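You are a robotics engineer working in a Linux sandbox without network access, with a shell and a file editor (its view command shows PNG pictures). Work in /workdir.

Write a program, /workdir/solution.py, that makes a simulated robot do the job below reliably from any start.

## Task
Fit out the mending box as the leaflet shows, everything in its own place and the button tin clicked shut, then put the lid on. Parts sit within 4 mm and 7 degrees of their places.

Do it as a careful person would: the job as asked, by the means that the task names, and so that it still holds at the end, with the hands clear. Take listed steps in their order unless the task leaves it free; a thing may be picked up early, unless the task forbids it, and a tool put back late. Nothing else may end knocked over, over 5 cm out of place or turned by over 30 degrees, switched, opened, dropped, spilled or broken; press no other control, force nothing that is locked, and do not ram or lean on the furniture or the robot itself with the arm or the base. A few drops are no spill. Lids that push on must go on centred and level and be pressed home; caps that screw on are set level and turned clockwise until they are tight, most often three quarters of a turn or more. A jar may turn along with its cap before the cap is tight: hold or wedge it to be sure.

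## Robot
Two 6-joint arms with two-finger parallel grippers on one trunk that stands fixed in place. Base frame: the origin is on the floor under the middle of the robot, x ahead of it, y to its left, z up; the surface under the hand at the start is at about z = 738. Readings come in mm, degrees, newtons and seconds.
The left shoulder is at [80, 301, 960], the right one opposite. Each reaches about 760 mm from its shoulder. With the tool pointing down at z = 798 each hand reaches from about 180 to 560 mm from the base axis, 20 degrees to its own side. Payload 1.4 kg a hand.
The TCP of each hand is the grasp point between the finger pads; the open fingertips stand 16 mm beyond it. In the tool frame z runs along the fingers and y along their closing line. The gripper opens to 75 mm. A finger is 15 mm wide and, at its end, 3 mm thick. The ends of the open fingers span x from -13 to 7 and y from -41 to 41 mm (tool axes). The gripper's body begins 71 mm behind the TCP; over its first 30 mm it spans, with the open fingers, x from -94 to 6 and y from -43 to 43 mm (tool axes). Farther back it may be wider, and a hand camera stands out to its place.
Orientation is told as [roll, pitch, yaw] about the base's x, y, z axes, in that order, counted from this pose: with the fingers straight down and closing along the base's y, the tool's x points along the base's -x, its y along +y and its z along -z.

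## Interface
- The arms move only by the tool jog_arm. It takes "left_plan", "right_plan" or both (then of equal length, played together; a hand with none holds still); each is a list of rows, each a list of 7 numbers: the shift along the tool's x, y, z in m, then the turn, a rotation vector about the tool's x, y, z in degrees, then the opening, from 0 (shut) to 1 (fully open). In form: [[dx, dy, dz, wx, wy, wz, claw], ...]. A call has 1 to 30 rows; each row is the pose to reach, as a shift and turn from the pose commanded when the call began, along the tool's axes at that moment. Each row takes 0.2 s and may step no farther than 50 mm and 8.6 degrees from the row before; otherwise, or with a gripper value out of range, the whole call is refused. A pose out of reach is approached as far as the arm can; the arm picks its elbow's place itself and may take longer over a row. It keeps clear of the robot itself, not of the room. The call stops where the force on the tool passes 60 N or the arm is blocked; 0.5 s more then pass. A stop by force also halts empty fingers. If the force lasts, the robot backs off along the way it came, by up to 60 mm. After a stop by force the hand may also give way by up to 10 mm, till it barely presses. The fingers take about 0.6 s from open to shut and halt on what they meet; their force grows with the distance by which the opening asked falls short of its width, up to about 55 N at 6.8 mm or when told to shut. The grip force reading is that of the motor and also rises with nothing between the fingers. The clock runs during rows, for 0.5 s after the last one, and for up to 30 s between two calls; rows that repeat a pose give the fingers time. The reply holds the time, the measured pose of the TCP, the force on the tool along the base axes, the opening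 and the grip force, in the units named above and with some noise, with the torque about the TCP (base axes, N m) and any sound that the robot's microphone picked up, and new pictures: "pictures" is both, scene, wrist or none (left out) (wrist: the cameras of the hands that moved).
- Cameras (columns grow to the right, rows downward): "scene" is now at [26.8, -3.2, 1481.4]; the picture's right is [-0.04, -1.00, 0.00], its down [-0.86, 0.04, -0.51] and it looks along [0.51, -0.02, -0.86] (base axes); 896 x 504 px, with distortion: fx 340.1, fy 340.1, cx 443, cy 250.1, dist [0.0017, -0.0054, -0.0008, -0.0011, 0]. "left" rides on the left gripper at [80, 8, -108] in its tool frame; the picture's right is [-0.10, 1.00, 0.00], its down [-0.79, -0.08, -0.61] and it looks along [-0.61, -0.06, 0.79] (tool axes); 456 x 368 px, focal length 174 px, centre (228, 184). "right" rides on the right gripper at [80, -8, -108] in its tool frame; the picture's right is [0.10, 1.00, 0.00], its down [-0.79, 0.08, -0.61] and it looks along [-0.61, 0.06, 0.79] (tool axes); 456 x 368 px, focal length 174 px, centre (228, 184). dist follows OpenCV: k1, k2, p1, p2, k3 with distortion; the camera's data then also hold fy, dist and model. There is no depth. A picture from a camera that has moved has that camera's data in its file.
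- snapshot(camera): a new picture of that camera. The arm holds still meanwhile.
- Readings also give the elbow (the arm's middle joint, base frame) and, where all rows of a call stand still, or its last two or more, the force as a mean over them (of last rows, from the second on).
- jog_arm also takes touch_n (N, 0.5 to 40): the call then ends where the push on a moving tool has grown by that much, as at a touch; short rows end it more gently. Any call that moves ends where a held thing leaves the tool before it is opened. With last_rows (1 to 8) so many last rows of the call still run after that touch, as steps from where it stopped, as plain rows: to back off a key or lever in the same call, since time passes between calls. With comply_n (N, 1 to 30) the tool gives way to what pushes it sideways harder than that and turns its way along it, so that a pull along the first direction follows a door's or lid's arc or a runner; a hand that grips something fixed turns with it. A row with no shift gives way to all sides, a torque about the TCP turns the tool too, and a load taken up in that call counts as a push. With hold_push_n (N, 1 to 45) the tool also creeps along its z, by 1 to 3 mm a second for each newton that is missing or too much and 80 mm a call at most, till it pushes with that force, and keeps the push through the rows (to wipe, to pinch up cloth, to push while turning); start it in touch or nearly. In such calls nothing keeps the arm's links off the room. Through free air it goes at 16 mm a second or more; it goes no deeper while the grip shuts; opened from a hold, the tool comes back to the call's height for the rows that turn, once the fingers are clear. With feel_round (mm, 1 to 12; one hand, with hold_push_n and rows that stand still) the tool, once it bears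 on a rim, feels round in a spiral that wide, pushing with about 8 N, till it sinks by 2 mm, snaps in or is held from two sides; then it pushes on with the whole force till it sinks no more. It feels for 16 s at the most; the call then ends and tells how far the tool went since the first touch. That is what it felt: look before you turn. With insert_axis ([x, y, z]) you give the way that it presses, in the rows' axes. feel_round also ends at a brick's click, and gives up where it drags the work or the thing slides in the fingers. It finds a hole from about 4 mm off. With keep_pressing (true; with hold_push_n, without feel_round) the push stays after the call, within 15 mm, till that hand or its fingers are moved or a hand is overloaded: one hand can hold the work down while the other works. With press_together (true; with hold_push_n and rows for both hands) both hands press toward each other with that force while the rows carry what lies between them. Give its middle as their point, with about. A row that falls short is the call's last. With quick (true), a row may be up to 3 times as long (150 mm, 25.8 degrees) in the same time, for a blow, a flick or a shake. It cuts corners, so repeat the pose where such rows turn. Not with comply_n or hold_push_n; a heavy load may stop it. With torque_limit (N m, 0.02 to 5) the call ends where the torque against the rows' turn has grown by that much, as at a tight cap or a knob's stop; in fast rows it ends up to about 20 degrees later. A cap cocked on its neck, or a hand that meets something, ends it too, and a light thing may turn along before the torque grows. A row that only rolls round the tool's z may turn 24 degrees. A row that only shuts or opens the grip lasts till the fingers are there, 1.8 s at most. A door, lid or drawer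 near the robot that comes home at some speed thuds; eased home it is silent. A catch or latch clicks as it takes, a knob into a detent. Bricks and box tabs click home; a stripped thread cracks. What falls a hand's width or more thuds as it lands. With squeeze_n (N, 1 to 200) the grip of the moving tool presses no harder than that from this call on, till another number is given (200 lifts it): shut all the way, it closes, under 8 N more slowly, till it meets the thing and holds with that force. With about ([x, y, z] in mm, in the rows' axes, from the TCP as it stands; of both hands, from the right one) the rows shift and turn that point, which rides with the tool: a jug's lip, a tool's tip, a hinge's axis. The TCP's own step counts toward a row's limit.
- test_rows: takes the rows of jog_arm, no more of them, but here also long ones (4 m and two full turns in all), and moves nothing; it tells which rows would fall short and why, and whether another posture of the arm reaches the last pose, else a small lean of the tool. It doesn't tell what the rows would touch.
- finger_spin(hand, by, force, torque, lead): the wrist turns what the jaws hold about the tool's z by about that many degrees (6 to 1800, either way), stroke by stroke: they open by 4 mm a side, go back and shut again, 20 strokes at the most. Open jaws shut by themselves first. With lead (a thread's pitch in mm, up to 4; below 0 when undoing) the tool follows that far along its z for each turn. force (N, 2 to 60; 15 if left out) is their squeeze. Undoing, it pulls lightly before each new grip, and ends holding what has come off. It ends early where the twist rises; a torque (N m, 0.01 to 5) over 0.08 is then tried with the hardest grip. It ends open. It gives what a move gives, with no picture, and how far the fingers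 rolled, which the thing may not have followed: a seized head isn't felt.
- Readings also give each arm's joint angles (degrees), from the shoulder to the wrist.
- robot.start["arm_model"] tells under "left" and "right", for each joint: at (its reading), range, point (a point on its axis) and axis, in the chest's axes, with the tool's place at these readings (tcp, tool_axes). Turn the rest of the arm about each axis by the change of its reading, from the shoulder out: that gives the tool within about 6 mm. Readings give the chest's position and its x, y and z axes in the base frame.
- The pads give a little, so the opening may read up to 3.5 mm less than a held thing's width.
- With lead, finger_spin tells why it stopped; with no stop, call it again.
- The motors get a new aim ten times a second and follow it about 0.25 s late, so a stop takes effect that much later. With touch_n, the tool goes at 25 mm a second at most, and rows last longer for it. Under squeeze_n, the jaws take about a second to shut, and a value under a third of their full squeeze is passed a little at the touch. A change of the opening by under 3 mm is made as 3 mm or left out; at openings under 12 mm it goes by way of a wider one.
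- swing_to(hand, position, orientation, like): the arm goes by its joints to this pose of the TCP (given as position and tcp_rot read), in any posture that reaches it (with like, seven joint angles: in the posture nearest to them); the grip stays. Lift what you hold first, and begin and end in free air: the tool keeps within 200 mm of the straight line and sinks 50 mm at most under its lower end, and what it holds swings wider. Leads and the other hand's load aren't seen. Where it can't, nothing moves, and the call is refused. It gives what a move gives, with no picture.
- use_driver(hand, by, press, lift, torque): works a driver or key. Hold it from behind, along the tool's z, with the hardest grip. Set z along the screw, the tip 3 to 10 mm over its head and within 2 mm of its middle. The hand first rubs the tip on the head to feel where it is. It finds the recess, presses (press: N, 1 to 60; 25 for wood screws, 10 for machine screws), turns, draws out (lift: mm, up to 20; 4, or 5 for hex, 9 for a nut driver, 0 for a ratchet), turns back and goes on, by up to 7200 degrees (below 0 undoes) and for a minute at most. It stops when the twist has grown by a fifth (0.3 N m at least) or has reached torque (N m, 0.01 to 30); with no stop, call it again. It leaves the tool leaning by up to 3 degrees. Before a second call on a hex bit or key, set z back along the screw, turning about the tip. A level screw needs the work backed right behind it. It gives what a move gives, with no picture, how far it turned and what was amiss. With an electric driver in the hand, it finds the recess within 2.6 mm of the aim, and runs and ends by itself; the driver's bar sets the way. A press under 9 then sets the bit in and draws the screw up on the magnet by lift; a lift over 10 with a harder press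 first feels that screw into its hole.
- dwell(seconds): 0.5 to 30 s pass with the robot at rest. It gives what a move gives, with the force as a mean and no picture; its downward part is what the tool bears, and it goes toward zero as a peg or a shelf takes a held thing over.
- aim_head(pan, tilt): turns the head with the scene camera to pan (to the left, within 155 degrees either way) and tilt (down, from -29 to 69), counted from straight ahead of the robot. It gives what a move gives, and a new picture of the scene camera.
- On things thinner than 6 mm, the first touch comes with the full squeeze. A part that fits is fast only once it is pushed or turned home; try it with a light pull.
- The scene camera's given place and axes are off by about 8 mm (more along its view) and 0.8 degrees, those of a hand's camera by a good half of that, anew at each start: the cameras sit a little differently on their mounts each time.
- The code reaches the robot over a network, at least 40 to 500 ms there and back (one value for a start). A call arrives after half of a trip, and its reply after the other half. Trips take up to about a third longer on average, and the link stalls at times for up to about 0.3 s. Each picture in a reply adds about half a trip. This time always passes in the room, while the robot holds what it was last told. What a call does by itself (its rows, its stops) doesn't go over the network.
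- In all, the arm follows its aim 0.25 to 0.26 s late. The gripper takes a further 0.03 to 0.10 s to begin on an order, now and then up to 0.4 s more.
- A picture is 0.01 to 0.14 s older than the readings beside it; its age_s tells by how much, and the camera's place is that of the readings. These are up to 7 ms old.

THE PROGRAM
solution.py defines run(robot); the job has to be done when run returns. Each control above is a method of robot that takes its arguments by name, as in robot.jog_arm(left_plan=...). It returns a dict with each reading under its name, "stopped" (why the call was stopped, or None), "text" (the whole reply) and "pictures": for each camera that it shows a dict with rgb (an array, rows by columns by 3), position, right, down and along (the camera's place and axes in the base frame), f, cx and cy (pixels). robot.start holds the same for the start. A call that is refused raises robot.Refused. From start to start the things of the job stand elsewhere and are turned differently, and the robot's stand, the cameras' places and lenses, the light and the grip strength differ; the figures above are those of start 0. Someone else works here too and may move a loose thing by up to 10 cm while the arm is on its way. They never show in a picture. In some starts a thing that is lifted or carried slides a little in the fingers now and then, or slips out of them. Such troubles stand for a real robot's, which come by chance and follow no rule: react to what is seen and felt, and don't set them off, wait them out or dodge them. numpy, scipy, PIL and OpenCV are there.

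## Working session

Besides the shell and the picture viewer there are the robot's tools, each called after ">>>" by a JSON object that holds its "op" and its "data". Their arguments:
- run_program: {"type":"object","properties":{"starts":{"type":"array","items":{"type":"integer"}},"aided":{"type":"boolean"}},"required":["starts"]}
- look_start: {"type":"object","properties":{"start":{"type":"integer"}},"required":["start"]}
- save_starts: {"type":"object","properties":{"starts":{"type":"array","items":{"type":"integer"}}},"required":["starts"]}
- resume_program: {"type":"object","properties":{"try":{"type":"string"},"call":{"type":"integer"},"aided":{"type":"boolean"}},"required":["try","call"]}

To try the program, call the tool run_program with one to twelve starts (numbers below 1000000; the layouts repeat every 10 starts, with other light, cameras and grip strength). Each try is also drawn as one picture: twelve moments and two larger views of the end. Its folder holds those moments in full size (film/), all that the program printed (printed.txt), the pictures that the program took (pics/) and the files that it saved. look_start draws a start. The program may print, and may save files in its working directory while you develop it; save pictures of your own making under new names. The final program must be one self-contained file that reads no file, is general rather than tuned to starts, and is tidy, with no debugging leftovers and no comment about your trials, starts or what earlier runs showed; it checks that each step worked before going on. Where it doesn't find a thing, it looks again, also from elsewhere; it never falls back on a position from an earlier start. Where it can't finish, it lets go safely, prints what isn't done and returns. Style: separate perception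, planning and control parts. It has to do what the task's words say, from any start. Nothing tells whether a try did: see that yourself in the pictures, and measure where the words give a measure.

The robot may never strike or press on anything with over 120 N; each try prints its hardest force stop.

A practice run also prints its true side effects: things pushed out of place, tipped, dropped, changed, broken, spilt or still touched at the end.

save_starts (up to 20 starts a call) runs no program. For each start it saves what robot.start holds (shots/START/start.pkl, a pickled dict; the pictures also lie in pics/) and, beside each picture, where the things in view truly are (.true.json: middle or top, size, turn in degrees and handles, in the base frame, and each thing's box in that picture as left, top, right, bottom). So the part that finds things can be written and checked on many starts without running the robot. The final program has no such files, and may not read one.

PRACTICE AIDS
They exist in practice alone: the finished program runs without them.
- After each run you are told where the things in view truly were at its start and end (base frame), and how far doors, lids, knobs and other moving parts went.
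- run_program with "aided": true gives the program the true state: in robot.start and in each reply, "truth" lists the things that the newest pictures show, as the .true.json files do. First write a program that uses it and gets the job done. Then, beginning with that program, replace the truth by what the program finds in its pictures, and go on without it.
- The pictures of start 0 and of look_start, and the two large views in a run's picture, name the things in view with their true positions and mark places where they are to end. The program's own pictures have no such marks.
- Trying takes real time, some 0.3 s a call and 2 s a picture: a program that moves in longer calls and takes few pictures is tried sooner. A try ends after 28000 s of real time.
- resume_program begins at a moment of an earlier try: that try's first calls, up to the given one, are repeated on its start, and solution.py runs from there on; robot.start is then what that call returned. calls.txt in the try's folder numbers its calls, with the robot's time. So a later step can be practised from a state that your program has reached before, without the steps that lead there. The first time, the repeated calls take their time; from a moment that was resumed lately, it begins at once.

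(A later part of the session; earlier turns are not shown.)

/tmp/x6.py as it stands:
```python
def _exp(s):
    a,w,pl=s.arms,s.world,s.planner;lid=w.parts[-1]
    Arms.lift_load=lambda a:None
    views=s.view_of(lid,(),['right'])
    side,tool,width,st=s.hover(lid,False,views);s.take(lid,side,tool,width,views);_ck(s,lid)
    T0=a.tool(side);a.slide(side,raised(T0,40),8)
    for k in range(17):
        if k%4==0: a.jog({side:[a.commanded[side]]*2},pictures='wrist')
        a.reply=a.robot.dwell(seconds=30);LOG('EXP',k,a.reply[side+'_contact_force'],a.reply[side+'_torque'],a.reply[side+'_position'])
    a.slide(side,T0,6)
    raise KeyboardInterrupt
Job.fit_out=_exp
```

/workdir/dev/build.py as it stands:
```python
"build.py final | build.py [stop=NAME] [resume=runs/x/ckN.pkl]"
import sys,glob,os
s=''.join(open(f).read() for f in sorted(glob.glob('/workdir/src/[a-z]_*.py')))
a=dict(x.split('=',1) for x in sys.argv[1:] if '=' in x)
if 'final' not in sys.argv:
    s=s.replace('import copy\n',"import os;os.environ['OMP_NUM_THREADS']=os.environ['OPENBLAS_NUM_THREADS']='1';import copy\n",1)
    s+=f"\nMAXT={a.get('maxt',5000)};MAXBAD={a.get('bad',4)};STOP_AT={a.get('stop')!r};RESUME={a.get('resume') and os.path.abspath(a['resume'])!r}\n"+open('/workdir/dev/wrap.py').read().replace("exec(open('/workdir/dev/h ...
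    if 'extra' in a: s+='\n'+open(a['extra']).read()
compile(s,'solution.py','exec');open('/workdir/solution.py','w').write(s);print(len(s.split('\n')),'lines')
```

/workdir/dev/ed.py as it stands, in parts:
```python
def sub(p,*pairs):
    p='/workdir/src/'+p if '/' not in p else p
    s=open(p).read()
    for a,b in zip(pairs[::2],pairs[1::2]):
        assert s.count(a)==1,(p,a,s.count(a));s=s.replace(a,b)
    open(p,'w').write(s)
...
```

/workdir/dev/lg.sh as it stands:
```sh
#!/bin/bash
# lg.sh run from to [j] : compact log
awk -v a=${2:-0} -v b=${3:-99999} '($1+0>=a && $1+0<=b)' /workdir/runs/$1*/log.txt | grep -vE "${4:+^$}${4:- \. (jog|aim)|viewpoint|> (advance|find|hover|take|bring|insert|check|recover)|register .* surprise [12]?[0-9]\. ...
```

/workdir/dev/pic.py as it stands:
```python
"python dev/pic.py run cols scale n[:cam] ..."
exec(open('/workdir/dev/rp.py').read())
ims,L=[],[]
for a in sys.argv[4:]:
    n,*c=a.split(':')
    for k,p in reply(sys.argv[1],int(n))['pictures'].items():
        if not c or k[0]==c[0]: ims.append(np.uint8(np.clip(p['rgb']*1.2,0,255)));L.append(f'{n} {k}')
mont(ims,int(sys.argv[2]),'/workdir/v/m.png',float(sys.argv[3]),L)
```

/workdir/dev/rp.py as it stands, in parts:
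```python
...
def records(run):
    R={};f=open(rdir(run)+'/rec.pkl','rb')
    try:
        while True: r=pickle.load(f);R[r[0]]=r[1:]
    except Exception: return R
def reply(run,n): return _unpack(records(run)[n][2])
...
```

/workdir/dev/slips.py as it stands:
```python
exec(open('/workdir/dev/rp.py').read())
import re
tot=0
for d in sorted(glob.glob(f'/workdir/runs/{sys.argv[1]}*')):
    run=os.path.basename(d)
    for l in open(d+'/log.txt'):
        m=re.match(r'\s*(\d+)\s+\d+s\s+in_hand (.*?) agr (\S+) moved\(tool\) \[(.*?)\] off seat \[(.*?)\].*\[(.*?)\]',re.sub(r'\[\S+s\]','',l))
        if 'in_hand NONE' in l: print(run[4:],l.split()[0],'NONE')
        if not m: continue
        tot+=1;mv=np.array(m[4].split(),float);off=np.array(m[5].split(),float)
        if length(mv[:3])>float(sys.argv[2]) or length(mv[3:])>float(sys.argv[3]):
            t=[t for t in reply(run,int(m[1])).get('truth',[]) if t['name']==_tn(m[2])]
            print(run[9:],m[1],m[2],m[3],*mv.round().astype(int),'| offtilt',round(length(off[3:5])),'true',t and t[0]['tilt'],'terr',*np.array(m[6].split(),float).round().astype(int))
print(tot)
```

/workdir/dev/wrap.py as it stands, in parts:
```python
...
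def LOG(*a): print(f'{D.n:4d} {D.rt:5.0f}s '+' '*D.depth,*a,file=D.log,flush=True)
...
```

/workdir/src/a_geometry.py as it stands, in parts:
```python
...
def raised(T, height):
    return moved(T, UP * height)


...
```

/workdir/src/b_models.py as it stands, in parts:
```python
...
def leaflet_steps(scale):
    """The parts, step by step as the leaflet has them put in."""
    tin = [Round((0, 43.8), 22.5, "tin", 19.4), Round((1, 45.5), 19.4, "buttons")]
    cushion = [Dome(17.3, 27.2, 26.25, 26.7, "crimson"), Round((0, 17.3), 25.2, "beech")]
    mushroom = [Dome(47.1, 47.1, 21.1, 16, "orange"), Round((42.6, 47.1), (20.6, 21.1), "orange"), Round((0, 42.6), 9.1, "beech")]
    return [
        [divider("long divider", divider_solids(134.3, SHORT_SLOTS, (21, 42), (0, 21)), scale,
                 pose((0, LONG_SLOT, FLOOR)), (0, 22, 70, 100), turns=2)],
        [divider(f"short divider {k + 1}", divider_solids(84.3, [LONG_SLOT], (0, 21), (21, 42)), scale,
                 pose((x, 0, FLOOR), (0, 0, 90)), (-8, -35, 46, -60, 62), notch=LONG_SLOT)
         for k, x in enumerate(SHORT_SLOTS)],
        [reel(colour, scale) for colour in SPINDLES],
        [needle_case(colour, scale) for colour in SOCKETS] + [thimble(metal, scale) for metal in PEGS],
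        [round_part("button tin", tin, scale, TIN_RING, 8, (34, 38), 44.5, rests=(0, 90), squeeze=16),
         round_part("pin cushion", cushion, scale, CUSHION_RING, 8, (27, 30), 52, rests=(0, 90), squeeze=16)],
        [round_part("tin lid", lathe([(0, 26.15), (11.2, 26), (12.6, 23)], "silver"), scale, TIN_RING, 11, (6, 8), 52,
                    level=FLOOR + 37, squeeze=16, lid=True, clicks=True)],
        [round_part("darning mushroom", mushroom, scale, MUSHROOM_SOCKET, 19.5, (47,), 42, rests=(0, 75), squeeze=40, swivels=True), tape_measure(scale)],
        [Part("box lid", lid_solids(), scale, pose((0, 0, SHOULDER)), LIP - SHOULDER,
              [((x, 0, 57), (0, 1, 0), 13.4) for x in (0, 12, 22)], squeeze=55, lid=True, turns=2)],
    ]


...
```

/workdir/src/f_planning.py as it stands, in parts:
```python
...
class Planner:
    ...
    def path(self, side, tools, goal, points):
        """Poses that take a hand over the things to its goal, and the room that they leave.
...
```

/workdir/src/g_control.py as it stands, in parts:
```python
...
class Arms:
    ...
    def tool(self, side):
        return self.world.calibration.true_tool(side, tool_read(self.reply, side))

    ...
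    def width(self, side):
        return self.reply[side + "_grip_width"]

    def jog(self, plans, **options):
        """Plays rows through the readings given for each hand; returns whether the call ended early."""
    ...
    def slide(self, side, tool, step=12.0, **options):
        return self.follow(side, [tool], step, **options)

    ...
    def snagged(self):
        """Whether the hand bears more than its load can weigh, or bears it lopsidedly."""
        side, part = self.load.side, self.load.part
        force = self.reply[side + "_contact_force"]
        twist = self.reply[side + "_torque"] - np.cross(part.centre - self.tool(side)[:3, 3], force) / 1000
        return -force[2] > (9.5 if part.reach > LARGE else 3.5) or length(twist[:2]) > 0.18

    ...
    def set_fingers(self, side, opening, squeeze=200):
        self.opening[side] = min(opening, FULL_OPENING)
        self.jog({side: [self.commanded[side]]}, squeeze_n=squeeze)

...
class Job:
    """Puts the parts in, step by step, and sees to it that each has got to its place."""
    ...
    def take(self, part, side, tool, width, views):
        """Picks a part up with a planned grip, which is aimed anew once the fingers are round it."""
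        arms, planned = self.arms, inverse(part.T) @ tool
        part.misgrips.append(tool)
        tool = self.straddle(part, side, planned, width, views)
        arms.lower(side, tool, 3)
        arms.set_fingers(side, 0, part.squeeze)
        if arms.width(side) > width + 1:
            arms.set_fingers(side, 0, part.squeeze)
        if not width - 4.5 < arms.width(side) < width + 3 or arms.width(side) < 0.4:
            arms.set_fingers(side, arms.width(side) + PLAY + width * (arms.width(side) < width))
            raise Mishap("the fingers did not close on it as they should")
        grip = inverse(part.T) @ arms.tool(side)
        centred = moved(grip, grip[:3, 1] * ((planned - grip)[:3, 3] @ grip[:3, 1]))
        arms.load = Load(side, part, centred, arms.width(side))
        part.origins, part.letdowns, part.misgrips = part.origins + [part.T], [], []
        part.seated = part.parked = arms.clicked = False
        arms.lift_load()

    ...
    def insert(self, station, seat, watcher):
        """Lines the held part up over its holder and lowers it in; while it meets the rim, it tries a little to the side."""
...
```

>>> {"op": "resume_program", "data": {"try": "040_start25", "call": 51, "aided": true}}

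```text
start 25: the program ran to its end; ended at 241 s after 17 calls; force stops 0; side effects: none; picture: runs/042_start25/film.png
truly, at the start (base frame, mm): mending box middle [478.0, -118.0, 773.0], turned -102.0 degrees; long divider middle [380.0, -354.0, 771.0], turned -14.0 degrees; short divider middle [351.0, -292.0, 771.0], turned -14.0 degrees; short divider middle [427.0, -338.0, 771.0], turned -14.0 degrees; mending box lid middle [355.0, -458.0, 783.0], turned -14.0 degrees; white thread reel middle [532.0, 83.0, 776.0], turned -102.0 degrees; yellow thread reel middle [456.0, 127.0, 776.0], turned 60.0 degrees; red thread reel middle [604.0, 205.0, 776.0], turned 143.0 degrees; green thread reel middle [560.0, 218.0, 776.0], turned -102.0 degrees; blue thread reel middle [632.0, 49.0, 776.0], turned 6.0 degrees; black thread reel middle [801.0, 194.0, 770.0], turned 161.0 degrees; gold thimble middle [386.0, 264.0, 758.0], turned 94.0 degrees; silver thimble middle [392.0, 90.0, 761.0], turned -119.0 degrees; green needle case middle [469.0, 167.0, 782.0], turned -102.0 degrees; purple needle case middle [494.0, 333.0, 782.0], turned -163.0 degrees; pin cushion middle [574.0, 286.0, 777.0], turned -102.0 degrees
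truly, at the end (base frame, mm): mending box middle [478.0, -118.0, 773.0], turned -102.0 degrees; long divider middle [380.0, -354.0, 771.0], turned -14.0 degrees; short divider middle [351.0, -292.0, 771.0], turned -14.0 degrees; short divider middle [427.0, -338.0, 771.0], turned -14.0 degrees; mending box lid middle [355.0, -458.0, 783.0], turned -14.0 degrees; yellow thread reel middle [456.0, 127.0, 776.0], turned 60.0 degrees; blue thread reel middle [632.0, 49.0, 776.0], turned 6.0 degrees; black thread reel middle [801.0, 194.0, 770.0], turned 161.0 degrees; gold thimble middle [386.0, 264.0, 758.0], turned 94.0 degrees; silver thimble middle [392.0, 90.0, 761.0], turned -119.0 degrees; green needle case middle [469.0, 167.0, 782.0], turned -102.0 degrees; tape measure middle [381.0, 210.0, 775.0], turned 30.0 degrees; darning mushroom middle [483.0, 234.0, 782.0], turned -102.0 degrees; divider tray middle [364.0, -418.0, 752.0], turned -104.0 degrees; mending box leaflet middle [786.0, -201.0, 866.0], turned -102.0 degrees; notions tray middle [513.0, 196.0, 762.0], turned -102.0 degrees
t_out()
    ~~~~~~~~~~~^^
  File "solution.py", line 2926, in _exp
    side,tool,width,st=s.hover(lid,False,views);s.take(lid,side,tool,width,views);_ck(s,lid)
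                                                ~~~~~~^^^^^^^^^^^^^^^^^^^^^^^^^^^
  File "solution.py", line 2857, in g
    try: r=f(s,*a,**k)
           ~^^^^^^^^^^
  File "solution.py", line 2549, in take
    raise Mishap("the fingers did not close on it as they should")
<run_path>.Mishap: the fingers did not close on it as they should
```

```bash
cd /workdir && grep -E "EXP|ATTEMPT|wrist" runs/042_start25/log.txt | cut -c1-130
```

```text
  53   220s  . jog r 1 {'pictures': 'wrist'} [336.7, -501.0, 854.0] F [0.4, 0.4, 1.2] w 75.0 
  55   225s   . jog r 1 {'pictures': 'wrist'} [354.9, -456.7, 852.6] F [-0.1, 0.2, -0.6] w 33.8 
  64   236s   . jog r 1 {'pictures': 'wrist'} [356.4, -454.4, 807.3] F [-0.9, 0.4, 0.6] w 33.8 
```

```bash
cd /workdir && X="path|search_for|viewpoint" W=150 dev/lg.sh 042_start25 62 70 j;  X="path|search_for|viewpoint" W=150 dev/lg.sh 032_start35 813 818 j; grep -h -B3 -A1 "squeeze_n': 55" runs/032_start*/log.txt | grep -A3 "box lid" | grep -E "squeeze" | cut -c1-120
```

```text
62  jog r 1 [356.1, -454.3, 808.1] F [0.3, 0.3, 0.4] w 33.8 
63  jog r 1 [356.4, -454.4, 807.3] F [-0.3, 0.6, -1.6] w 33.8 
63 lower 0.6
64  jog r 1 {'pictures': 'wrist'} [356.4, -454.4, 807.3] F [-0.9, 0.4, 0.6] w 33.8 
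64 review box lid True [360.6 -455.8 780.3] tilt 0 cert 0.49 terr [5.6 2.2 -2.7]
65  jog r 1 [355.3, -454.1, 806.5] F [1.0, -0.5, -0.8] w 33.8 
65 lower -0.7
66  jog r 1 {'squeeze_n': 55} [355.9, -455.4, 806.6] F [0.2, 0.0, -0.2] w 20.1 
67  jog r 1 {'squeeze_n': 55} [355.9, -455.4, 806.6] F [-0.8, 1.0, -0.6] w 20.1 
68  jog r 1 {'squeeze_n': 200} [356.1, -455.5, 806.7] F [-1.5, 0.1, -0.2] w 31.0 
68 MISHAP take the fingers did not close on it as they should
68 END ['long divider', 'short divider 1', 'short divider 2', 'white reel', 'yellow reel', 'red reel', 'green reel', 'blue reel', 'black reel', 'green
813  jog r 1 [357.8, -458.1, 805.2] F [1.2, 0.0, -0.3] w 34.5 
813 lower -0.8
814  jog r 1 {'pictures': 'wrist'} [357.8, -458.1, 805.2] F [-0.7, -0.3, 0.1] w 34.5 
814 review box lid True [360 -460.8 781] tilt 0 cert 0.31 terr [5 -1.8 -2]
815  jog r 1 [356.1, -457.0, 804.9] F [0.9, -0.7, 0.0] w 34.5 
815 lower -1.6
816  jog r 1 {'squeeze_n': 55} [356.4, -457.3, 805.5] F [0.7, 1.5, -0.6] w 20.1 
817  jog r 1 {'squeeze_n': 200} [356.6, -457.2, 805.5] F [-0.9, -0.4, -0.4] w 31.2 
817 MISHAP take the fingers did not close on it as they should
817 > recover
817 ATTEMPT box lid 1.0 real 2039 cpu 270
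817 > advance
817 > inspect
818  jog r 24 [501.4, -202.7, 869.9] F [-2.5, 0.2, 0.0] w 74.4 
 759  1585s     . jog r 1 {'squeeze_n': 55} [379.2, -371.5, 813.5] F [0.8, 0.7, -0.1] w 13.2 
 848  1806s     . jog r 1 {'squeeze_n': 55} [324.6, -290.4, 814.1] F [0.5, -0.9, 0.9] w 12.8 
 838  1910s     . jog r 1 {'squeeze_n': 55} [457.2, -321.3, 804.5] F [0.4, 0.7, -0.6] w 12.9 
 965  1901s     . jog r 1 {'squeeze_n': 55} [483.3, -317.1, 797.4] F [-0.1, 0.3, 0.3] w 13.7 
 878  1784s     . jog r 1 {'squeeze_n': 55} [316.0, -350.8, 808.6] F [0.3, 1.0, 0.4] w 13.9 
 816  1704s     . jog r 1 {'squeeze_n': 55} [356.4, -457.3, 805.5] F [0.7, 1.5, -0.6] w 20.1 
 843  1762s     . jog r 1 {'squeeze_n': 55} [355.4, -456.8, 806.8] F [-0.1, 0.0, 2.0] w 14.4 
1008  2357s     . jog r 1 {'squeeze_n': 55} [326.3, -295.3, 810.7] F [-0.4, 0.3, 0.5] w 12.9 
```

```bash
cd /workdir && python - <<'EOF'
import sys;sys.path.insert(0,'/workdir/dev')
from ed import *
sub('g_control.py','''        if arms.width(side) > width + 1:
            arms.set_fingers(side, 0, part.squeeze)
''','')
sub('b_models.py','[((x, 0, 57), (0, 1, 0), 13.4)','[((x, 0, 61), (0, 1, 0), 13.4)')
EOF
python dev/build.py extra=/tmp/x6.py resume=runs/040_start25/ck51.pkl
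```

```text
2932 lines
```

>>> {"op": "resume_program", "data": {"try": "040_start25", "call": 51, "aided": true}}

```text
start 25: the program ran to its end; ended at 773 s after 38 calls; force stops 0; side effects: mb lid is still touched; picture: runs/043_start25/film.png
truly, at the start (base frame, mm): mending box middle [478.0, -118.0, 773.0], turned -102.0 degrees; long divider middle [380.0, -354.0, 771.0], turned -14.0 degrees; short divider middle [351.0, -292.0, 771.0], turned -14.0 degrees; short divider middle [427.0, -338.0, 771.0], turned -14.0 degrees; mending box lid middle [355.0, -458.0, 783.0], turned -14.0 degrees; white thread reel middle [532.0, 83.0, 776.0], turned -102.0 degrees; yellow thread reel middle [456.0, 127.0, 776.0], turned 60.0 degrees; red thread reel middle [604.0, 205.0, 776.0], turned 143.0 degrees; green thread reel middle [560.0, 218.0, 776.0], turned -102.0 degrees; blue thread reel middle [632.0, 49.0, 776.0], turned 6.0 degrees; black thread reel middle [801.0, 194.0, 770.0], turned 161.0 degrees; gold thimble middle [386.0, 264.0, 758.0], turned 94.0 degrees; silver thimble middle [392.0, 90.0, 761.0], turned -119.0 degrees; green needle case middle [469.0, 167.0, 782.0], turned -102.0 degrees; purple needle case middle [494.0, 333.0, 782.0], turned -163.0 degrees; pin cushion middle [574.0, 286.0, 777.0], turned -102.0 degrees
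truly, at the end (base frame, mm): mending box middle [478.0, -118.0, 773.0], turned -102.0 degrees; long divider middle [390.0, -361.0, 771.0], turned -13.0 degrees; short divider middle [353.0, -297.0, 771.0], turned -13.0 degrees; short divider middle [419.0, -341.0, 771.0], turned -14.0 degrees; mending box lid middle [355.0, -463.0, 788.0], turned -14.0 degrees; yellow thread reel middle [456.0, 127.0, 776.0], turned 60.0 degrees; blue thread reel middle [632.0, 49.0, 776.0], turned 6.0 degrees; black thread reel middle [801.0, 194.0, 770.0], turned 161.0 degrees; gold thimble middle [386.0, 264.0, 758.0], turned 94.0 degrees; silver thimble middle [392.0, 90.0, 761.0], turned -119.0 degrees; green needle case middle [469.0, 167.0, 782.0], turned -102.0 degrees; tape measure middle [381.0, 210.0, 775.0], turned 30.0 degrees; darning mushroom middle [483.0, 234.0, 782.0], turned -102.0 degrees; divider tray middle [365.0, -423.0, 752.0], turned -104.0 degrees; mending box leaflet middle [786.0, -201.0, 866.0], turned -102.0 degrees; notions tray middle [513.0, 196.0, 762.0], turned -102.0 degrees
stopped
```

```bash
cd /workdir && grep -E "EXP|ATTEMPT|wrist|squeeze|pick" runs/043_start25/log.txt | cut -c1-130
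```

```text
  53   220s  . jog r 1 {'pictures': 'wrist'} [336.9, -500.9, 854.0] F [-0.2, -0.2, -0.4] w 75.0 
  53   220s   pick box lid cost 0.6 right [ 360. -458.  814.] tilt 7 width 13.968835402403608 stations 1 [0.4s]
  55   225s   . jog r 1 {'pictures': 'wrist'} [354.5, -456.6, 856.3] F [-1.2, 0.4, -0.3] w 33.8 
  63   234s   . jog r 1 {'pictures': 'wrist'} [355.9, -454.9, 812.5] F [0.5, 0.2, -1.4] w 33.8 
  65   237s   . jog r 1 {'squeeze_n': 55} [355.9, -455.6, 811.7] F [0.6, -1.1, 1.0] w 14.3 
  65   237s  ATTEMPT box lid 0 real 14 cpu 2
  67   240s  . jog r 2 {'pictures': 'wrist'} [355.9, -457.5, 844.4] F [0.3, -0.4, -11.3] w 14.3 
  68   271s  EXP 0 [-0.9, -0.5, -12.7] [-0.32, 0.14, 0.0] [355.9, -457.5, 844.4]
  69   302s  EXP 1 [0.3, -0.1, -11.8] [-0.33, 0.09, 0.0] [355.9, -457.5, 844.5]
  70   333s  EXP 2 [0.1, -0.6, -12.3] [-0.34, 0.09, 0.02] [355.9, -457.5, 844.5]
  71   364s  EXP 3 [-0.2, 0.4, -13.6] [-0.35, 0.08, -0.02] [355.9, -457.5, 844.5]
  72   365s  . jog r 2 {'pictures': 'wrist'} [355.9, -457.5, 844.5] F [-0.3, -0.4, -12.4] w 14.3 
  73   396s  EXP 4 [-0.4, -0.2, -12.6] [-0.33, 0.08, 0.01] [355.9, -457.5, 844.5]
  74   427s  EXP 5 [-0.3, -0.5, -12.0] [-0.34, 0.12, 0.01] [355.9, -457.5, 844.5]
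  75   458s  EXP 6 [0.1, 0.1, -12.7] [-0.32, 0.09, 0.04] [356.0, -457.5, 844.5]
  76   489s  EXP 7 [0.3, 0.1, -12.8] [-0.35, 0.05, -0.02] [356.0, -457.5, 844.6]
  77   490s  . jog r 2 {'pictures': 'wrist'} [356.0, -457.5, 844.6] F [0.3, 0.6, -11.9] w 14.3 
  78   521s  EXP 8 [-0.3, 0.3, -12.1] [-0.34, 0.06, -0.01] [355.9, -457.5, 844.6]
  79   552s  EXP 9 [0.3, -0.2, -11.9] [-0.32, 0.09, -0.03] [355.9, -457.5, 844.6]
  80   583s  EXP 10 [0.8, -0.4, -13.0] [-0.31, 0.05, 0.01] [356.0, -457.5, 844.6]
  81   614s  EXP 11 [0.2, 0.2, -12.1] [-0.36, 0.06, -0.03] [356.0, -457.5, 844.6]
  82   615s  . jog r 2 {'pictures': 'wrist'} [356.0, -457.5, 844.6] F [-0.3, -0.1, -11.9] w 14.3 
  83   646s  EXP 12 [-0.3, 0.1, -12.9] [-0.35, 0.02, 0.0] [356.0, -457.5, 844.6]
  84   677s  EXP 13 [0.2, 0.1, -11.5] [-0.36, 0.11, 0.02] [356.0, -457.5, 844.6]
  85   707s  EXP 14 [-0.3, -0.5, -12.9] [-0.3, 0.11, 0.0] [356.0, -457.5, 844.7]
  86   738s  EXP 15 [0.9, -0.1, -12.2] [-0.35, -0.05, -0.05] [356.0, -457.5, 844.7]
  87   740s  . jog r 2 {'pictures': 'wrist'} [356.0, -457.5, 844.7] F [0.5, 0.8, -13.1] w 14.3 
  88   770s  EXP 16 [-0.1, -0.1, -11.5] [-0.3, 0.1, -0.04] [356.0, -457.4, 844.7]
```

```bash
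cd /workdir && cat > /tmp/t4.py <<'EOF'
exec(open('/workdir/dev/rp.py').read())
run=sys.argv[1];R=records(run)
for n in sorted(R):
    T={t['name']:t for t in R[n][2].get('truth') or []}
    if 'mending box lid' in T and R[n][2]['pictures']: print(n,R[n][2]['t'],[(T[k]['centre'],T[k]['tilt'],T[k]['foot_top_z']) for k in ('mending box lid','divider tray','long divider') if k in T],T.get('divider tray',{}).get('size'))
EOF
python /tmp/t4.py 043_start25; tail -2 runs/043_start25/log.txt | cut -c1-100;  tail -1 runs/043_start25/log.txt | rev | cut -c1-30 | rev
```

```text
0 217.4 [([355.0, -458.0, 783.0], 0, [749.0, 816.0]), ([364.0, -418.0, 752.0], 0, [743.0, 761.0]), ([380.0, -354.0, 771.0], 0, [749.0, 792.0])] [286.0, 303.0, 18.0]
53 220.4 [([355.0, -458.0, 783.0], 0, [749.0, 816.0]), ([364.0, -418.0, 752.0], 0, [743.0, 761.0]), ([380.0, -354.0, 771.0], 0, [749.0, 792.0])] [286.0, 303.0, 18.0]
55 225.3 [([355.0, -458.0, 783.0], 0, [749.0, 816.0]), ([364.0, -418.0, 752.0], 0, [743.0, 761.0]), ([380.0, -354.0, 771.0], 0, [749.0, 792.0])] [286.0, 303.0, 18.0]
63 234.5 [([355.0, -458.0, 783.0], 0, [749.0, 816.0]), ([364.0, -418.0, 752.0], 0, [743.0, 761.0]), ([380.0, -354.0, 771.0], 0, [749.0, 792.0])] [286.0, 303.0, 18.0]
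67 240.4 [([353.0, -462.0, 814.0], 2, [777.0, 851.0]), ([363.0, -422.0, 782.0], 2, [768.0, 797.0]), ([379.0, -358.0, 799.0], 2, [776.0, 822.0])] [286.0, 303.0, 18.0]
72 365.1 [([353.0, -462.0, 814.0], 2, [777.0, 852.0]), ([363.0, -423.0, 781.0], 2, [766.0, 796.0]), ([385.0, -359.0, 797.0], 2, [774.0, 820.0])] [286.0, 303.0, 18.0]
77 490.0 [([353.0, -462.0, 814.0], 2, [777.0, 852.0]), ([363.0, -423.0, 780.0], 2, [764.0, 795.0]), ([387.0, -360.0, 796.0], 2, [773.0, 818.0])] [286.0, 303.0, 18.0]
82 614.7 [([353.0, -462.0, 814.0], 2, [777.0, 852.0]), ([363.0, -423.0, 779.0], 2, [763.0, 794.0]), ([389.0, -360.0, 795.0], 2, [772.0, 817.0])] [286.0, 303.0, 18.0]
87 739.5 [([354.0, -462.0, 814.0], 2, [777.0, 851.0]), ([363.0, -423.0, 778.0], 2, [762.0, 794.0]), ([389.0, -360.0, 793.0], 2, [771.0, 816.0])] [286.0, 303.0, 18.0]
  89   773s  . jog r 7  [356.4, -459.4, 815.8] F [-1.4, -4.2, 14.2] w 14.6 
  89   773s  END ['long divider', 'short divider 1', 'short divider 2', 'white reel', 'yellow reel',bash: rev: command not found
bash: rev: command not found
```

```bash
cd /workdir; tail -1 runs/043_start25/log.txt | grep -o "real.*"; cat > /tmp/x7.py <<'EOF'
def _exp(s):
    a,w,pl=s.arms,s.world,s.planner;lid=w.parts[-1];side='right'
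    T0=a.tool(side);a.slide(side,raised(T0,30),8)
    for k in range(110):
        if k%8==0: a.jog({side:[a.commanded[side]]*2},pictures='wrist')
        a.reply=a.robot.dwell(seconds=30);LOG('EXP',k,a.reply[side+'_contact_force'],a.reply[side+'_torque'],a.reply[side+'_position'])
        if not a.snagged() and a.reply[side+'_contact_force'][2]>-7: break
    a.slide(side,raised(T0,60),6);a.jog({side:[a.commanded[side]]*2},pictures='wrist')
    raise KeyboardInterrupt
Job.fit_out=_exp
EOF
python dev/build.py extra=/tmp/x7.py resume=runs/043_start25/ck65.pkl
```

```text
real 1272 cpu 2
2930 lines
```

>>> {"op": "resume_program", "data": {"try": "043_start25", "call": 65, "aided": true}}

```text
start 25: the program ran to its end; ended at 1143 s after 36 calls; force stops 0; side effects: none; picture: runs/044_start25/film.png
truly, at the start (base frame, mm): mending box middle [478.0, -118.0, 773.0], turned -102.0 degrees; long divider middle [380.0, -354.0, 771.0], turned -14.0 degrees; short divider middle [351.0, -292.0, 771.0], turned -14.0 degrees; short divider middle [427.0, -338.0, 771.0], turned -14.0 degrees; mending box lid middle [355.0, -458.0, 783.0], turned -14.0 degrees; white thread reel middle [532.0, 83.0, 776.0], turned -102.0 degrees; yellow thread reel middle [456.0, 127.0, 776.0], turned 60.0 degrees; red thread reel middle [604.0, 205.0, 776.0], turned 143.0 degrees; green thread reel middle [560.0, 218.0, 776.0], turned -102.0 degrees; blue thread reel middle [632.0, 49.0, 776.0], turned 6.0 degrees; black thread reel middle [801.0, 194.0, 770.0], turned 161.0 degrees; gold thimble middle [386.0, 264.0, 758.0], turned 94.0 degrees; silver thimble middle [392.0, 90.0, 761.0], turned -119.0 degrees; green needle case middle [469.0, 167.0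, 782.0], turned -102.0 degrees; purple needle case middle [494.0, 333.0, 782.0], turned -163.0 degrees; pin cushion middle [574.0, 286.0, 777.0], turned -102.0 degrees
truly, at the end (base frame, mm): mending box middle [478.0, -118.0, 773.0], turned -102.0 degrees; long divider middle [389.0, -365.0, 771.0], turned -14.0 degrees; short divider middle [353.0, -301.0, 771.0], turned -14.0 degrees; short divider middle [418.0, -344.0, 771.0], turned -14.0 degrees; mending box lid middle [356.0, -462.0, 791.0], turned -14.0 degrees; yellow thread reel middle [456.0, 127.0, 776.0], turned 60.0 degrees; blue thread reel middle [632.0, 49.0, 776.0], turned 6.0 degrees; black thread reel middle [801.0, 194.0, 770.0], turned 161.0 degrees; gold thimble middle [386.0, 264.0, 758.0], turned 94.0 degrees; silver thimble middle [392.0, 90.0, 761.0], turned -119.0 degrees; green needle case middle [469.0, 167.0, 782.0], turned -102.0 degrees; tape measure middle [381.0, 210.0, 775.0], turned 30.0 degrees; darning mushroom middle [483.0, 234.0, 782.0], turned -102.0 degrees; divider tray middle [364.0, -427.0, 752.0], turned -104.0 degrees; mending box leaflet middle [786.0, -201.0, 866.0], turned -102.0 degrees; notions tray middle [513.0, 196.0, 762.0], turned -102.0 degrees
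eturn self.follow(side, [tool], step, **options)
           ~~~~~~~~~~~^^^^^^^^^^^^^^^^^^^^^^^^^^^^^^^
  File "solution.py", line 2239, in follow
    if readings and self.jog({side: readings[:24]}, **options):
                    ~~~~~~~~^^^^^^^^^^^^^^^^^^^^^^^^^^^^^^^^^^
  File "solution.py", line 2219, in jog
    self.mind_load()
    ~~~~~~~~~~~~~~^^
  File "solution.py", line 2229, in mind_load
    raise Mishap("it slipped out of the fingers")
<run_path>.Mishap: it slipped out of the fingers
```

```bash
cd /workdir; grep -E "EXP|wrist" runs/044_start25/log.txt | cut -c1-100 | awk 'NR%3==1'; tail -32 runs/044_start25/log.txt | grep -E "^ *[0-9]+ +[0-9]+s" | cut -c1-250; tail -1 runs/044_start25/log.txt | grep -o "real.*"; python /tmp/t4.py 044_start25
```

```text
  67   240s  . jog r 2 {'pictures': 'wrist'} [355.9, -458.1, 836.5] F [0.1, 0.4, -10.9] w 14.3 
  70   333s  EXP 2 [0.1, 0.1, -12.0] [-0.32, 0.04, -0.02] [355.9, -458.3, 836.5]
  73   425s  EXP 5 [-0.4, 0.9, -11.4] [-0.29, 0.1, 0.03] [355.9, -458.3, 836.5]
  76   488s  . jog r 2 {'pictures': 'wrist'} [355.9, -458.3, 836.5] F [-0.7, 0.5, -12.8] w 14.3 
  79   581s  EXP 10 [0.4, -0.2, -12.0] [-0.33, 0.08, 0.01] [355.9, -458.3, 836.6]
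  82   673s  EXP 13 [0.0, 0.2, -12.1] [-0.31, 0.09, 0.01] [355.9, -458.3, 836.6]
  85   736s  . jog r 2 {'pictures': 'wrist'} [355.9, -458.3, 836.6] F [0.1, 0.0, -11.9] w 14.3 
  88   829s  EXP 18 [-0.1, 0.2, -12.5] [-0.33, 0.07, -0.03] [355.9, -458.1, 836.6]
  91   922s  EXP 21 [-0.9, -1.8, -8.5] [0.18, -0.24, 0.01] [357.0, -455.7, 837.5]
  94   984s  . jog r 2 {'pictures': 'wrist'} [357.1, -455.8, 837.5] F [-0.4, -2.6, -7.4] w 14.3 
  97  1077s  EXP 26 [1.4, -1.7, -8.4] [0.28, -0.06, -0.12] [356.5, -456.0, 837.6]
    a.slide(side,raised(T0,60),6);a.jog({side:[a.commanded[side]]*2},pictures='wrist')
  97  1077s  . dwe  0 {'seconds': 30} [469.1, -124.7, 881.6] F [0.1, -0.9, -0.2] w 75.0 
  97  1077s  EXP 26 [1.4, -1.7, -8.4] [0.28, -0.06, -0.12] [356.5, -456.0, 837.6]
  97  1077s  snagged SNAGGED [0.0s]
  98  1108s  . dwe  0 {'seconds': 30} [469.1, -124.7, 881.6] F [0.2, -0.7, -0.9] w 75.0 
  98  1108s  EXP 27 [0.3, -1.5, -8.5] [0.11, -0.02, -0.05] [356.4, -456.6, 837.6]
  99  1139s  . dwe  0 {'seconds': 30} [469.1, -124.7, 881.7] F [0.7, 0.5, 0.3] w 75.0 
  99  1139s  EXP 28 [-0.2, -1.6, -3.6] [0.03, -0.02, 0.08] [357.9, -457.5, 838.9]
 100  1141s  . jog r 6  [357.6, -457.0, 870.0] F [0.4, 0.1, -0.8] w 0.0 stopped in row 6 (right hand): the held thing left the tool; the commanded pose is now the measured one
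 101  1143s  . dwe  0 {'seconds': 1.5} [468.8, -124.6, 880.7] F [-0.9, 0.2, 1.0] w 75.0 
 101  1143s  END ['long divider', 'short divider 1', 'short divider 2', 'white reel', 'yellow reel', 'red reel', 'green reel', 'blue reel', 'black reel', 'green needle case', 'purple needle case', 'gold thimble', 'silver thimble', 'button tin', 'pin 
real 2189 cpu 2
67 240.0 [([353.0, -462.0, 806.0], 1, [769.0, 843.0]), ([363.0, -423.0, 775.0], 1, [761.0, 789.0]), ([379.0, -358.0, 792.0], 2, [769.0, 814.0])] [286.0, 303.0, 18.0]
76 488.2 [([354.0, -462.0, 806.0], 2, [769.0, 844.0]), ([363.0, -423.0, 772.0], 2, [757.0, 787.0]), ([388.0, -360.0, 788.0], 2, [765.0, 810.0])] [286.0, 303.0, 18.0]
85 736.3 [([354.0, -462.0, 806.0], 2, [770.0, 843.0]), ([363.0, -423.0, 770.0], 2, [754.0, 785.0]), ([389.0, -361.0, 785.0], 2, [763.0, 807.0])] [286.0, 303.0, 18.0]
94 984.5 [([356.0, -459.0, 802.0], 0, [768.0, 836.0]), ([365.0, -423.0, 760.0], 3, [743.0, 776.0]), ([391.0, -361.0, 775.0], 3, [753.0, 796.0])] [286.0, 303.0, 18.0]
```

```bash
cd /workdir && for r in runs/031_* runs/032_* runs/038_start25; do echo -n "$(basename $r): "; awk '/ATTEMPT/{p=$4" "$5} /MISHAP.*slipped/{printf "%s %s; ",$1,p}' $r/log.txt; echo; done; python dev/slips.py 031 4 3.5 | grep -E "start25" | cut -c1-200 | head; grep EXP runs/044_start25/log.txt | tail -11 | cut -c1-100
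```

```text
031_start14: 
031_start16: 
031_start17: 
031_start20: 
031_start21: 
031_start25: 
031_start28: 
031_start29: 
031_start32: 
031_start33: 
032_start26: 
032_start28: 
032_start30: 
032_start31: 
032_start33: 
032_start34: 
032_start35: 
032_start37: 
032_start38: 
032_start39: 
038_start25: 
start25 688 NONE
start25 750 NONE
start25 752 NONE
start25 761 NONE
start25 763 NONE
start25 772 NONE
start25 774 NONE
start25 783 NONE
start25 786 NONE
start25 795 NONE
  88   829s  EXP 18 [-0.1, 0.2, -12.5] [-0.33, 0.07, -0.03] [355.9, -458.1, 836.6]
  89   860s  EXP 19 [0.1, -0.4, -12.9] [-0.26, 0.09, 0.02] [356.0, -457.7, 836.6]
  90   891s  EXP 20 [0.7, -1.1, -10.7] [0.04, 0.01, -0.03] [356.8, -455.9, 837.3]
  91   922s  EXP 21 [-0.9, -1.8, -8.5] [0.18, -0.24, 0.01] [357.0, -455.7, 837.5]
  92   952s  EXP 22 [-0.1, -1.5, -9.6] [0.25, 0.16, 0.06] [356.9, -455.6, 837.5]
  93   983s  EXP 23 [1.0, -1.4, -8.8] [0.17, -0.03, 0.03] [357.0, -455.8, 837.5]
  95  1016s  EXP 24 [-0.2, -1.3, -9.5] [0.18, 0.05, -0.04] [357.1, -455.9, 837.5]
  96  1046s  EXP 25 [1.0, -2.6, -8.7] [0.2, -0.14, -0.07] [357.0, -456.0, 837.5]
  97  1077s  EXP 26 [1.4, -1.7, -8.4] [0.28, -0.06, -0.12] [356.5, -456.0, 837.6]
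  98  1108s  EXP 27 [0.3, -1.5, -8.5] [0.11, -0.02, -0.05] [356.4, -456.6, 837.6]
  99  1139s  EXP 28 [-0.2, -1.6, -3.6] [0.03, -0.02, 0.08] [357.9, -457.5, 838.9]
```

```bash
cd /workdir && grep -c "left the tool" runs/*/log.txt | grep -v ":0"; for r in $(grep -l "left the tool" runs/*/log.txt); do awk -v r=$r '/ATTEMPT/{p=$4" "$5} /left the tool/{print r,$1,p,$6,$7,$8,$9,$10}' $r; done | head -30; python dev/slips.py 032 4 3.5 | grep -v NONE | cut -c1-170 | head -30; python dev/pic.py 044_start25 4 1 67 76 85 94
```

```text
runs/030_start10/log.txt:1
runs/044_start25/log.txt:1
runs/030_start10/log.txt 790 tape measure 10 [379.9, 315.4, 872.8] F
runs/044_start25/log.txt 100  6 [357.6, -457.0, 870.0] F
31 383 black reel 0.76 3 0 -5 0 9 0 | offtilt 8 true 10 terr 2 2 -1
31 403 black reel 0.78 -6 0 2 0 -1 0 | offtilt 2 true 2 terr 2 2 4
31 534 black reel 0.93 5 0 1 0 0 0 | offtilt 90 true 90 terr -1 0 -3
33 796 darning mushroom 0.64 5 0 -1 -1 6 0 | offtilt 5 true [] terr 364 -66 809
33 840 tape measure 0.68 2 0 -1 0 12 0 | offtilt 12 true [] terr 325 -50 856
33 884 box lid 0.64 -4 0 2 0 -7 0 | offtilt 6 true 6 terr 1 1 -3
35 857 box lid 0.54 -1 4 0 -4 -1 0 | offtilt 5 true 5 terr 5 2 -3
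35 859 box lid 0.42 -4 4 0 -4 0 0 | offtilt 5 true 6 terr 6 5 -3
35 868 box lid 0.46 -1 -3 1 4 -3 0 | offtilt 3 true 4 terr 7 3 3
35 877 box lid 0.58 0 -4 4 4 -3 0 | offtilt 4 true 4 terr 7 0 0
35 908 box lid 0.43 -1 0 1 0 -4 0 | offtilt 3 true 3 terr 4 -2 0
35 918 box lid 0.43 -4 0 0 0 -3 0 | offtilt 3 true 3 terr 5 -1 -1
37 195 black reel 0.58 2 0 -4 0 -4 0 | offtilt 86 true 90 terr 1 -6 -4
37 544 green needle case 0.54 -3 0 4 0 0 0 | offtilt 1 true 1 terr 4 3 -6
37 546 green needle case 0.61 3 0 -5 0 0 0 | offtilt 0 true 1 terr 3 2 -2
38 187 short divider 2 0.58 -2 0 -2 0 -4 0 | offtilt 4 true 4 terr 2 1 -1
38 863 darning mushroom 0.51 8 -1 -3 1 8 0 | offtilt 8 true [] terr 400 -22 811
38 865 darning mushroom 0.55 -9 2 4 -2 -9 0 | offtilt 8 true [] terr 408 -22 808
38 867 darning mushroom 0.57 8 0 -3 0 8 0 | offtilt 7 true [] terr 399 -24 813
38 875 darning mushroom 0.57 -4 -6 1 7 -4 -3 | offtilt 8 true [] terr 406 -25 815
38 877 darning mushroom 0.66 -3 6 0 -6 -3 2 | offtilt 7 true [] terr 407 -20 813
38 910 tape measure 0.77 -14 0 -4 -1 -41 0 | offtilt 44 true [] terr 508 299 852
38 942 tape measure 0.77 2 0 6 0 -1 0 | offtilt 1 true [] terr 281 -135 852
39 108 short divider 2 0.76 4 0 3 0 0 0 | offtilt 1 true 0 terr 5 1 -2
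39 157 short divider 2 0.49 -1 -1 4 0 -2 0 | offtilt 2 true 0 terr 4 4 -3
39 303 short divider 1 0.71 26 -1 2 2 32 1 | offtilt 33 true 6 terr 5 -6 -14
39 307 short divider 1 0.67 -5 0 0 0 -6 0 | offtilt 6 true 27 terr 2 4 -12
39 332 short divider 1 0.75 -23 1 2 -2 -26 -1 | offtilt 28 true 25 terr 2 3 5
39 393 short divider 1 0.59 -3 0 -2 0 -4 0 | offtilt 4 true 1 terr 5 3 2
400
```

View /workdir/v/m.png

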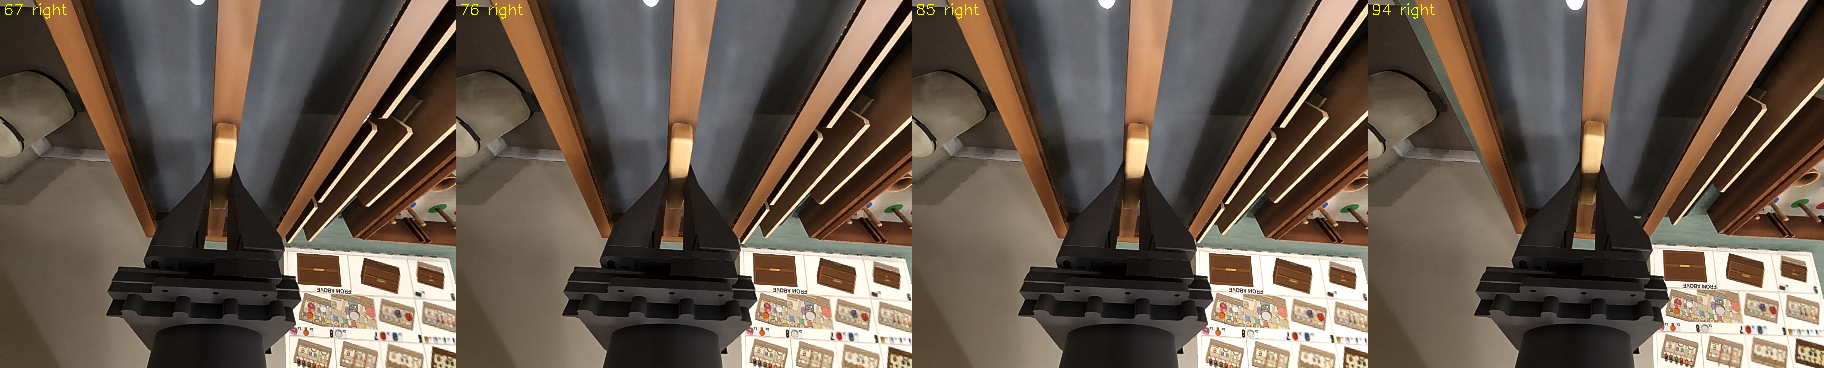

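```bash
cd /workdir && cat > /tmp/t5.py <<'EOF'
exec(open('/workdir/dev/rp.py').read())
run=sys.argv[1];R=records(run)
for n in range(int(sys.argv[2]),int(sys.argv[3])):
    if n in R:
        o=R[n][2];T={t['name']:t for t in o.get('truth') or []}
        print(n,R[n][0][:3],o['t'],o['right_position'],o['right_tcp_rot'],o['right_grip_width'],o['right_grasp_force'],o['right_contact_force'],o['right_torque'],[l for l in o['text'].split('\n') if 'heard' in l],[(T[k]['centre'],T[k]['tilt']) for k in ('mending box lid','divider tray') if k in T])
EOF
python /tmp/t5.py 044_start25 86 102; ls runs/044_start25/film | head -20
```

```text
86 dwe 767.4 [355.9, -458.3, 836.6] [-1.7, -4.9, -10.1] 14.3 54.0 [-0.8, -0.1, -12.1] [-0.31, 0.06, -0.03] [] [([354.0, -462.0, 806.0], 2), ([363.0, -424.0, 769.0], 3)]
87 dwe 798.2 [355.9, -458.2, 836.6] [-1.7, -4.9, -10.1] 14.3 54.1 [0.0, -0.1, -12.4] [-0.32, 0.09, -0.03] [] [([354.0, -462.0, 807.0], 2), ([363.0, -425.0, 768.0], 3)]
88 dwe 829.0 [355.9, -458.1, 836.6] [-1.7, -4.9, -10.1] 14.3 54.3 [-0.1, 0.2, -12.5] [-0.33, 0.07, -0.03] [] [([354.0, -462.0, 807.0], 2), ([363.0, -425.0, 767.0], 4)]
89 dwe 859.9 [356.0, -457.7, 836.6] [-1.5, -4.9, -10.1] 14.3 53.7 [0.1, -0.4, -12.9] [-0.26, 0.09, 0.02] [] [([354.0, -462.0, 807.0], 1), ([363.0, -425.0, 764.0], 5)]
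90 dwe 890.7 [356.8, -455.9, 837.3] [-0.8, -5.0, -10.2] 14.3 53.4 [0.7, -1.1, -10.7] [0.04, 0.01, -0.03] [] [([355.0, -459.0, 806.0], 0), ([364.0, -423.0, 762.0], 4)]
91 dwe 921.5 [357.0, -455.7, 837.5] [-0.7, -5.1, -10.2] 14.3 53.7 [-0.9, -1.8, -8.5] [0.18, -0.24, 0.01] [] [([356.0, -459.0, 805.0], 0), ([365.0, -423.0, 762.0], 4)]
92 dwe 952.4 [356.9, -455.6, 837.5] [-0.7, -5.1, -10.2] 14.3 54.2 [-0.1, -1.5, -9.6] [0.25, 0.16, 0.06] [] [([356.0, -459.0, 803.0], 0), ([365.0, -423.0, 761.0], 3)]
93 dwe 983.2 [357.0, -455.8, 837.5] [-0.7, -5.1, -10.3] 14.3 53.5 [1.0, -1.4, -8.8] [0.17, -0.03, 0.03] [] [([356.0, -459.0, 802.0], 0), ([365.0, -423.0, 760.0], 3)]
94 jog 984.5 [357.1, -455.8, 837.5] [-0.7, -5.1, -10.3] 14.3 54.3 [-0.4, -2.6, -7.4] [0.34, -0.11, -0.05] [] [([356.0, -459.0, 802.0], 0), ([365.0, -423.0, 760.0], 3)]
95 dwe 1015.5 [357.1, -455.9, 837.5] [-0.8, -5.1, -10.3] 14.3 53.1 [-0.2, -1.3, -9.5] [0.18, 0.05, -0.04] [] [([356.0, -459.0, 800.0], 0), ([365.0, -424.0, 759.0], 3)]
96 dwe 1046.3 [357.0, -456.0, 837.5] [-0.8, -5.1, -10.3] 14.3 53.9 [1.0, -2.6, -8.7] [0.2, -0.14, -0.07] [] [([356.0, -459.0, 798.0], 1), ([365.0, -424.0, 758.0], 2)]
97 dwe 1077.2 [356.5, -456.0, 837.6] [-0.9, -5.0, -10.3] 14.3 54.3 [1.4, -1.7, -8.4] [0.28, -0.06, -0.12] [] [([356.0, -459.0, 796.0], 1), ([364.0, -424.0, 756.0], 2)]
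98 dwe 1108.0 [356.4, -456.6, 837.6] [-1.0, -4.9, -10.1] 13.9 54.1 [0.3, -1.5, -8.5] [0.11, -0.02, -0.05] [] [([356.0, -459.0, 793.0], 2), ([364.0, -424.0, 754.0], 1)]
99 dwe 1138.8 [357.9, -457.5, 838.9] [-1.2, -5.4, -9.9] 13.9 54.2 [-0.2, -1.6, -3.6] [0.03, -0.02, 0.08] [] [([358.0, -460.0, 791.0], 2), ([366.0, -425.0, 752.0], 0)]
100 jog 1140.9 [357.6, -457.0, 870.0] [-1.0, -5.3, -10.2] 0.0 41.6 [0.4, 0.1, -0.8] [-0.01, -0.02, 0.0] [] [([356.0, -462.0, 791.0], 2), ([364.0, -427.0, 752.0], 0)]
101 dwe 1143.3 [357.7, -457.3, 869.8] [-1.0, -5.4, -10.2] 0.0 41.6 [0.5, -0.6, -0.9] [-0.03, -0.01, -0.02] [] [([356.0, -462.0, 791.0], 2), ([364.0, -427.0, 752.0], 0)]
00_216s.png
01_271s.png
02_333s.png
03_394s.png
04_456s.png
05_519s.png
06_581s.png
07_673s.png
08_798s.png
09_922s.png
10_1046s.png
11_1143s.png
```

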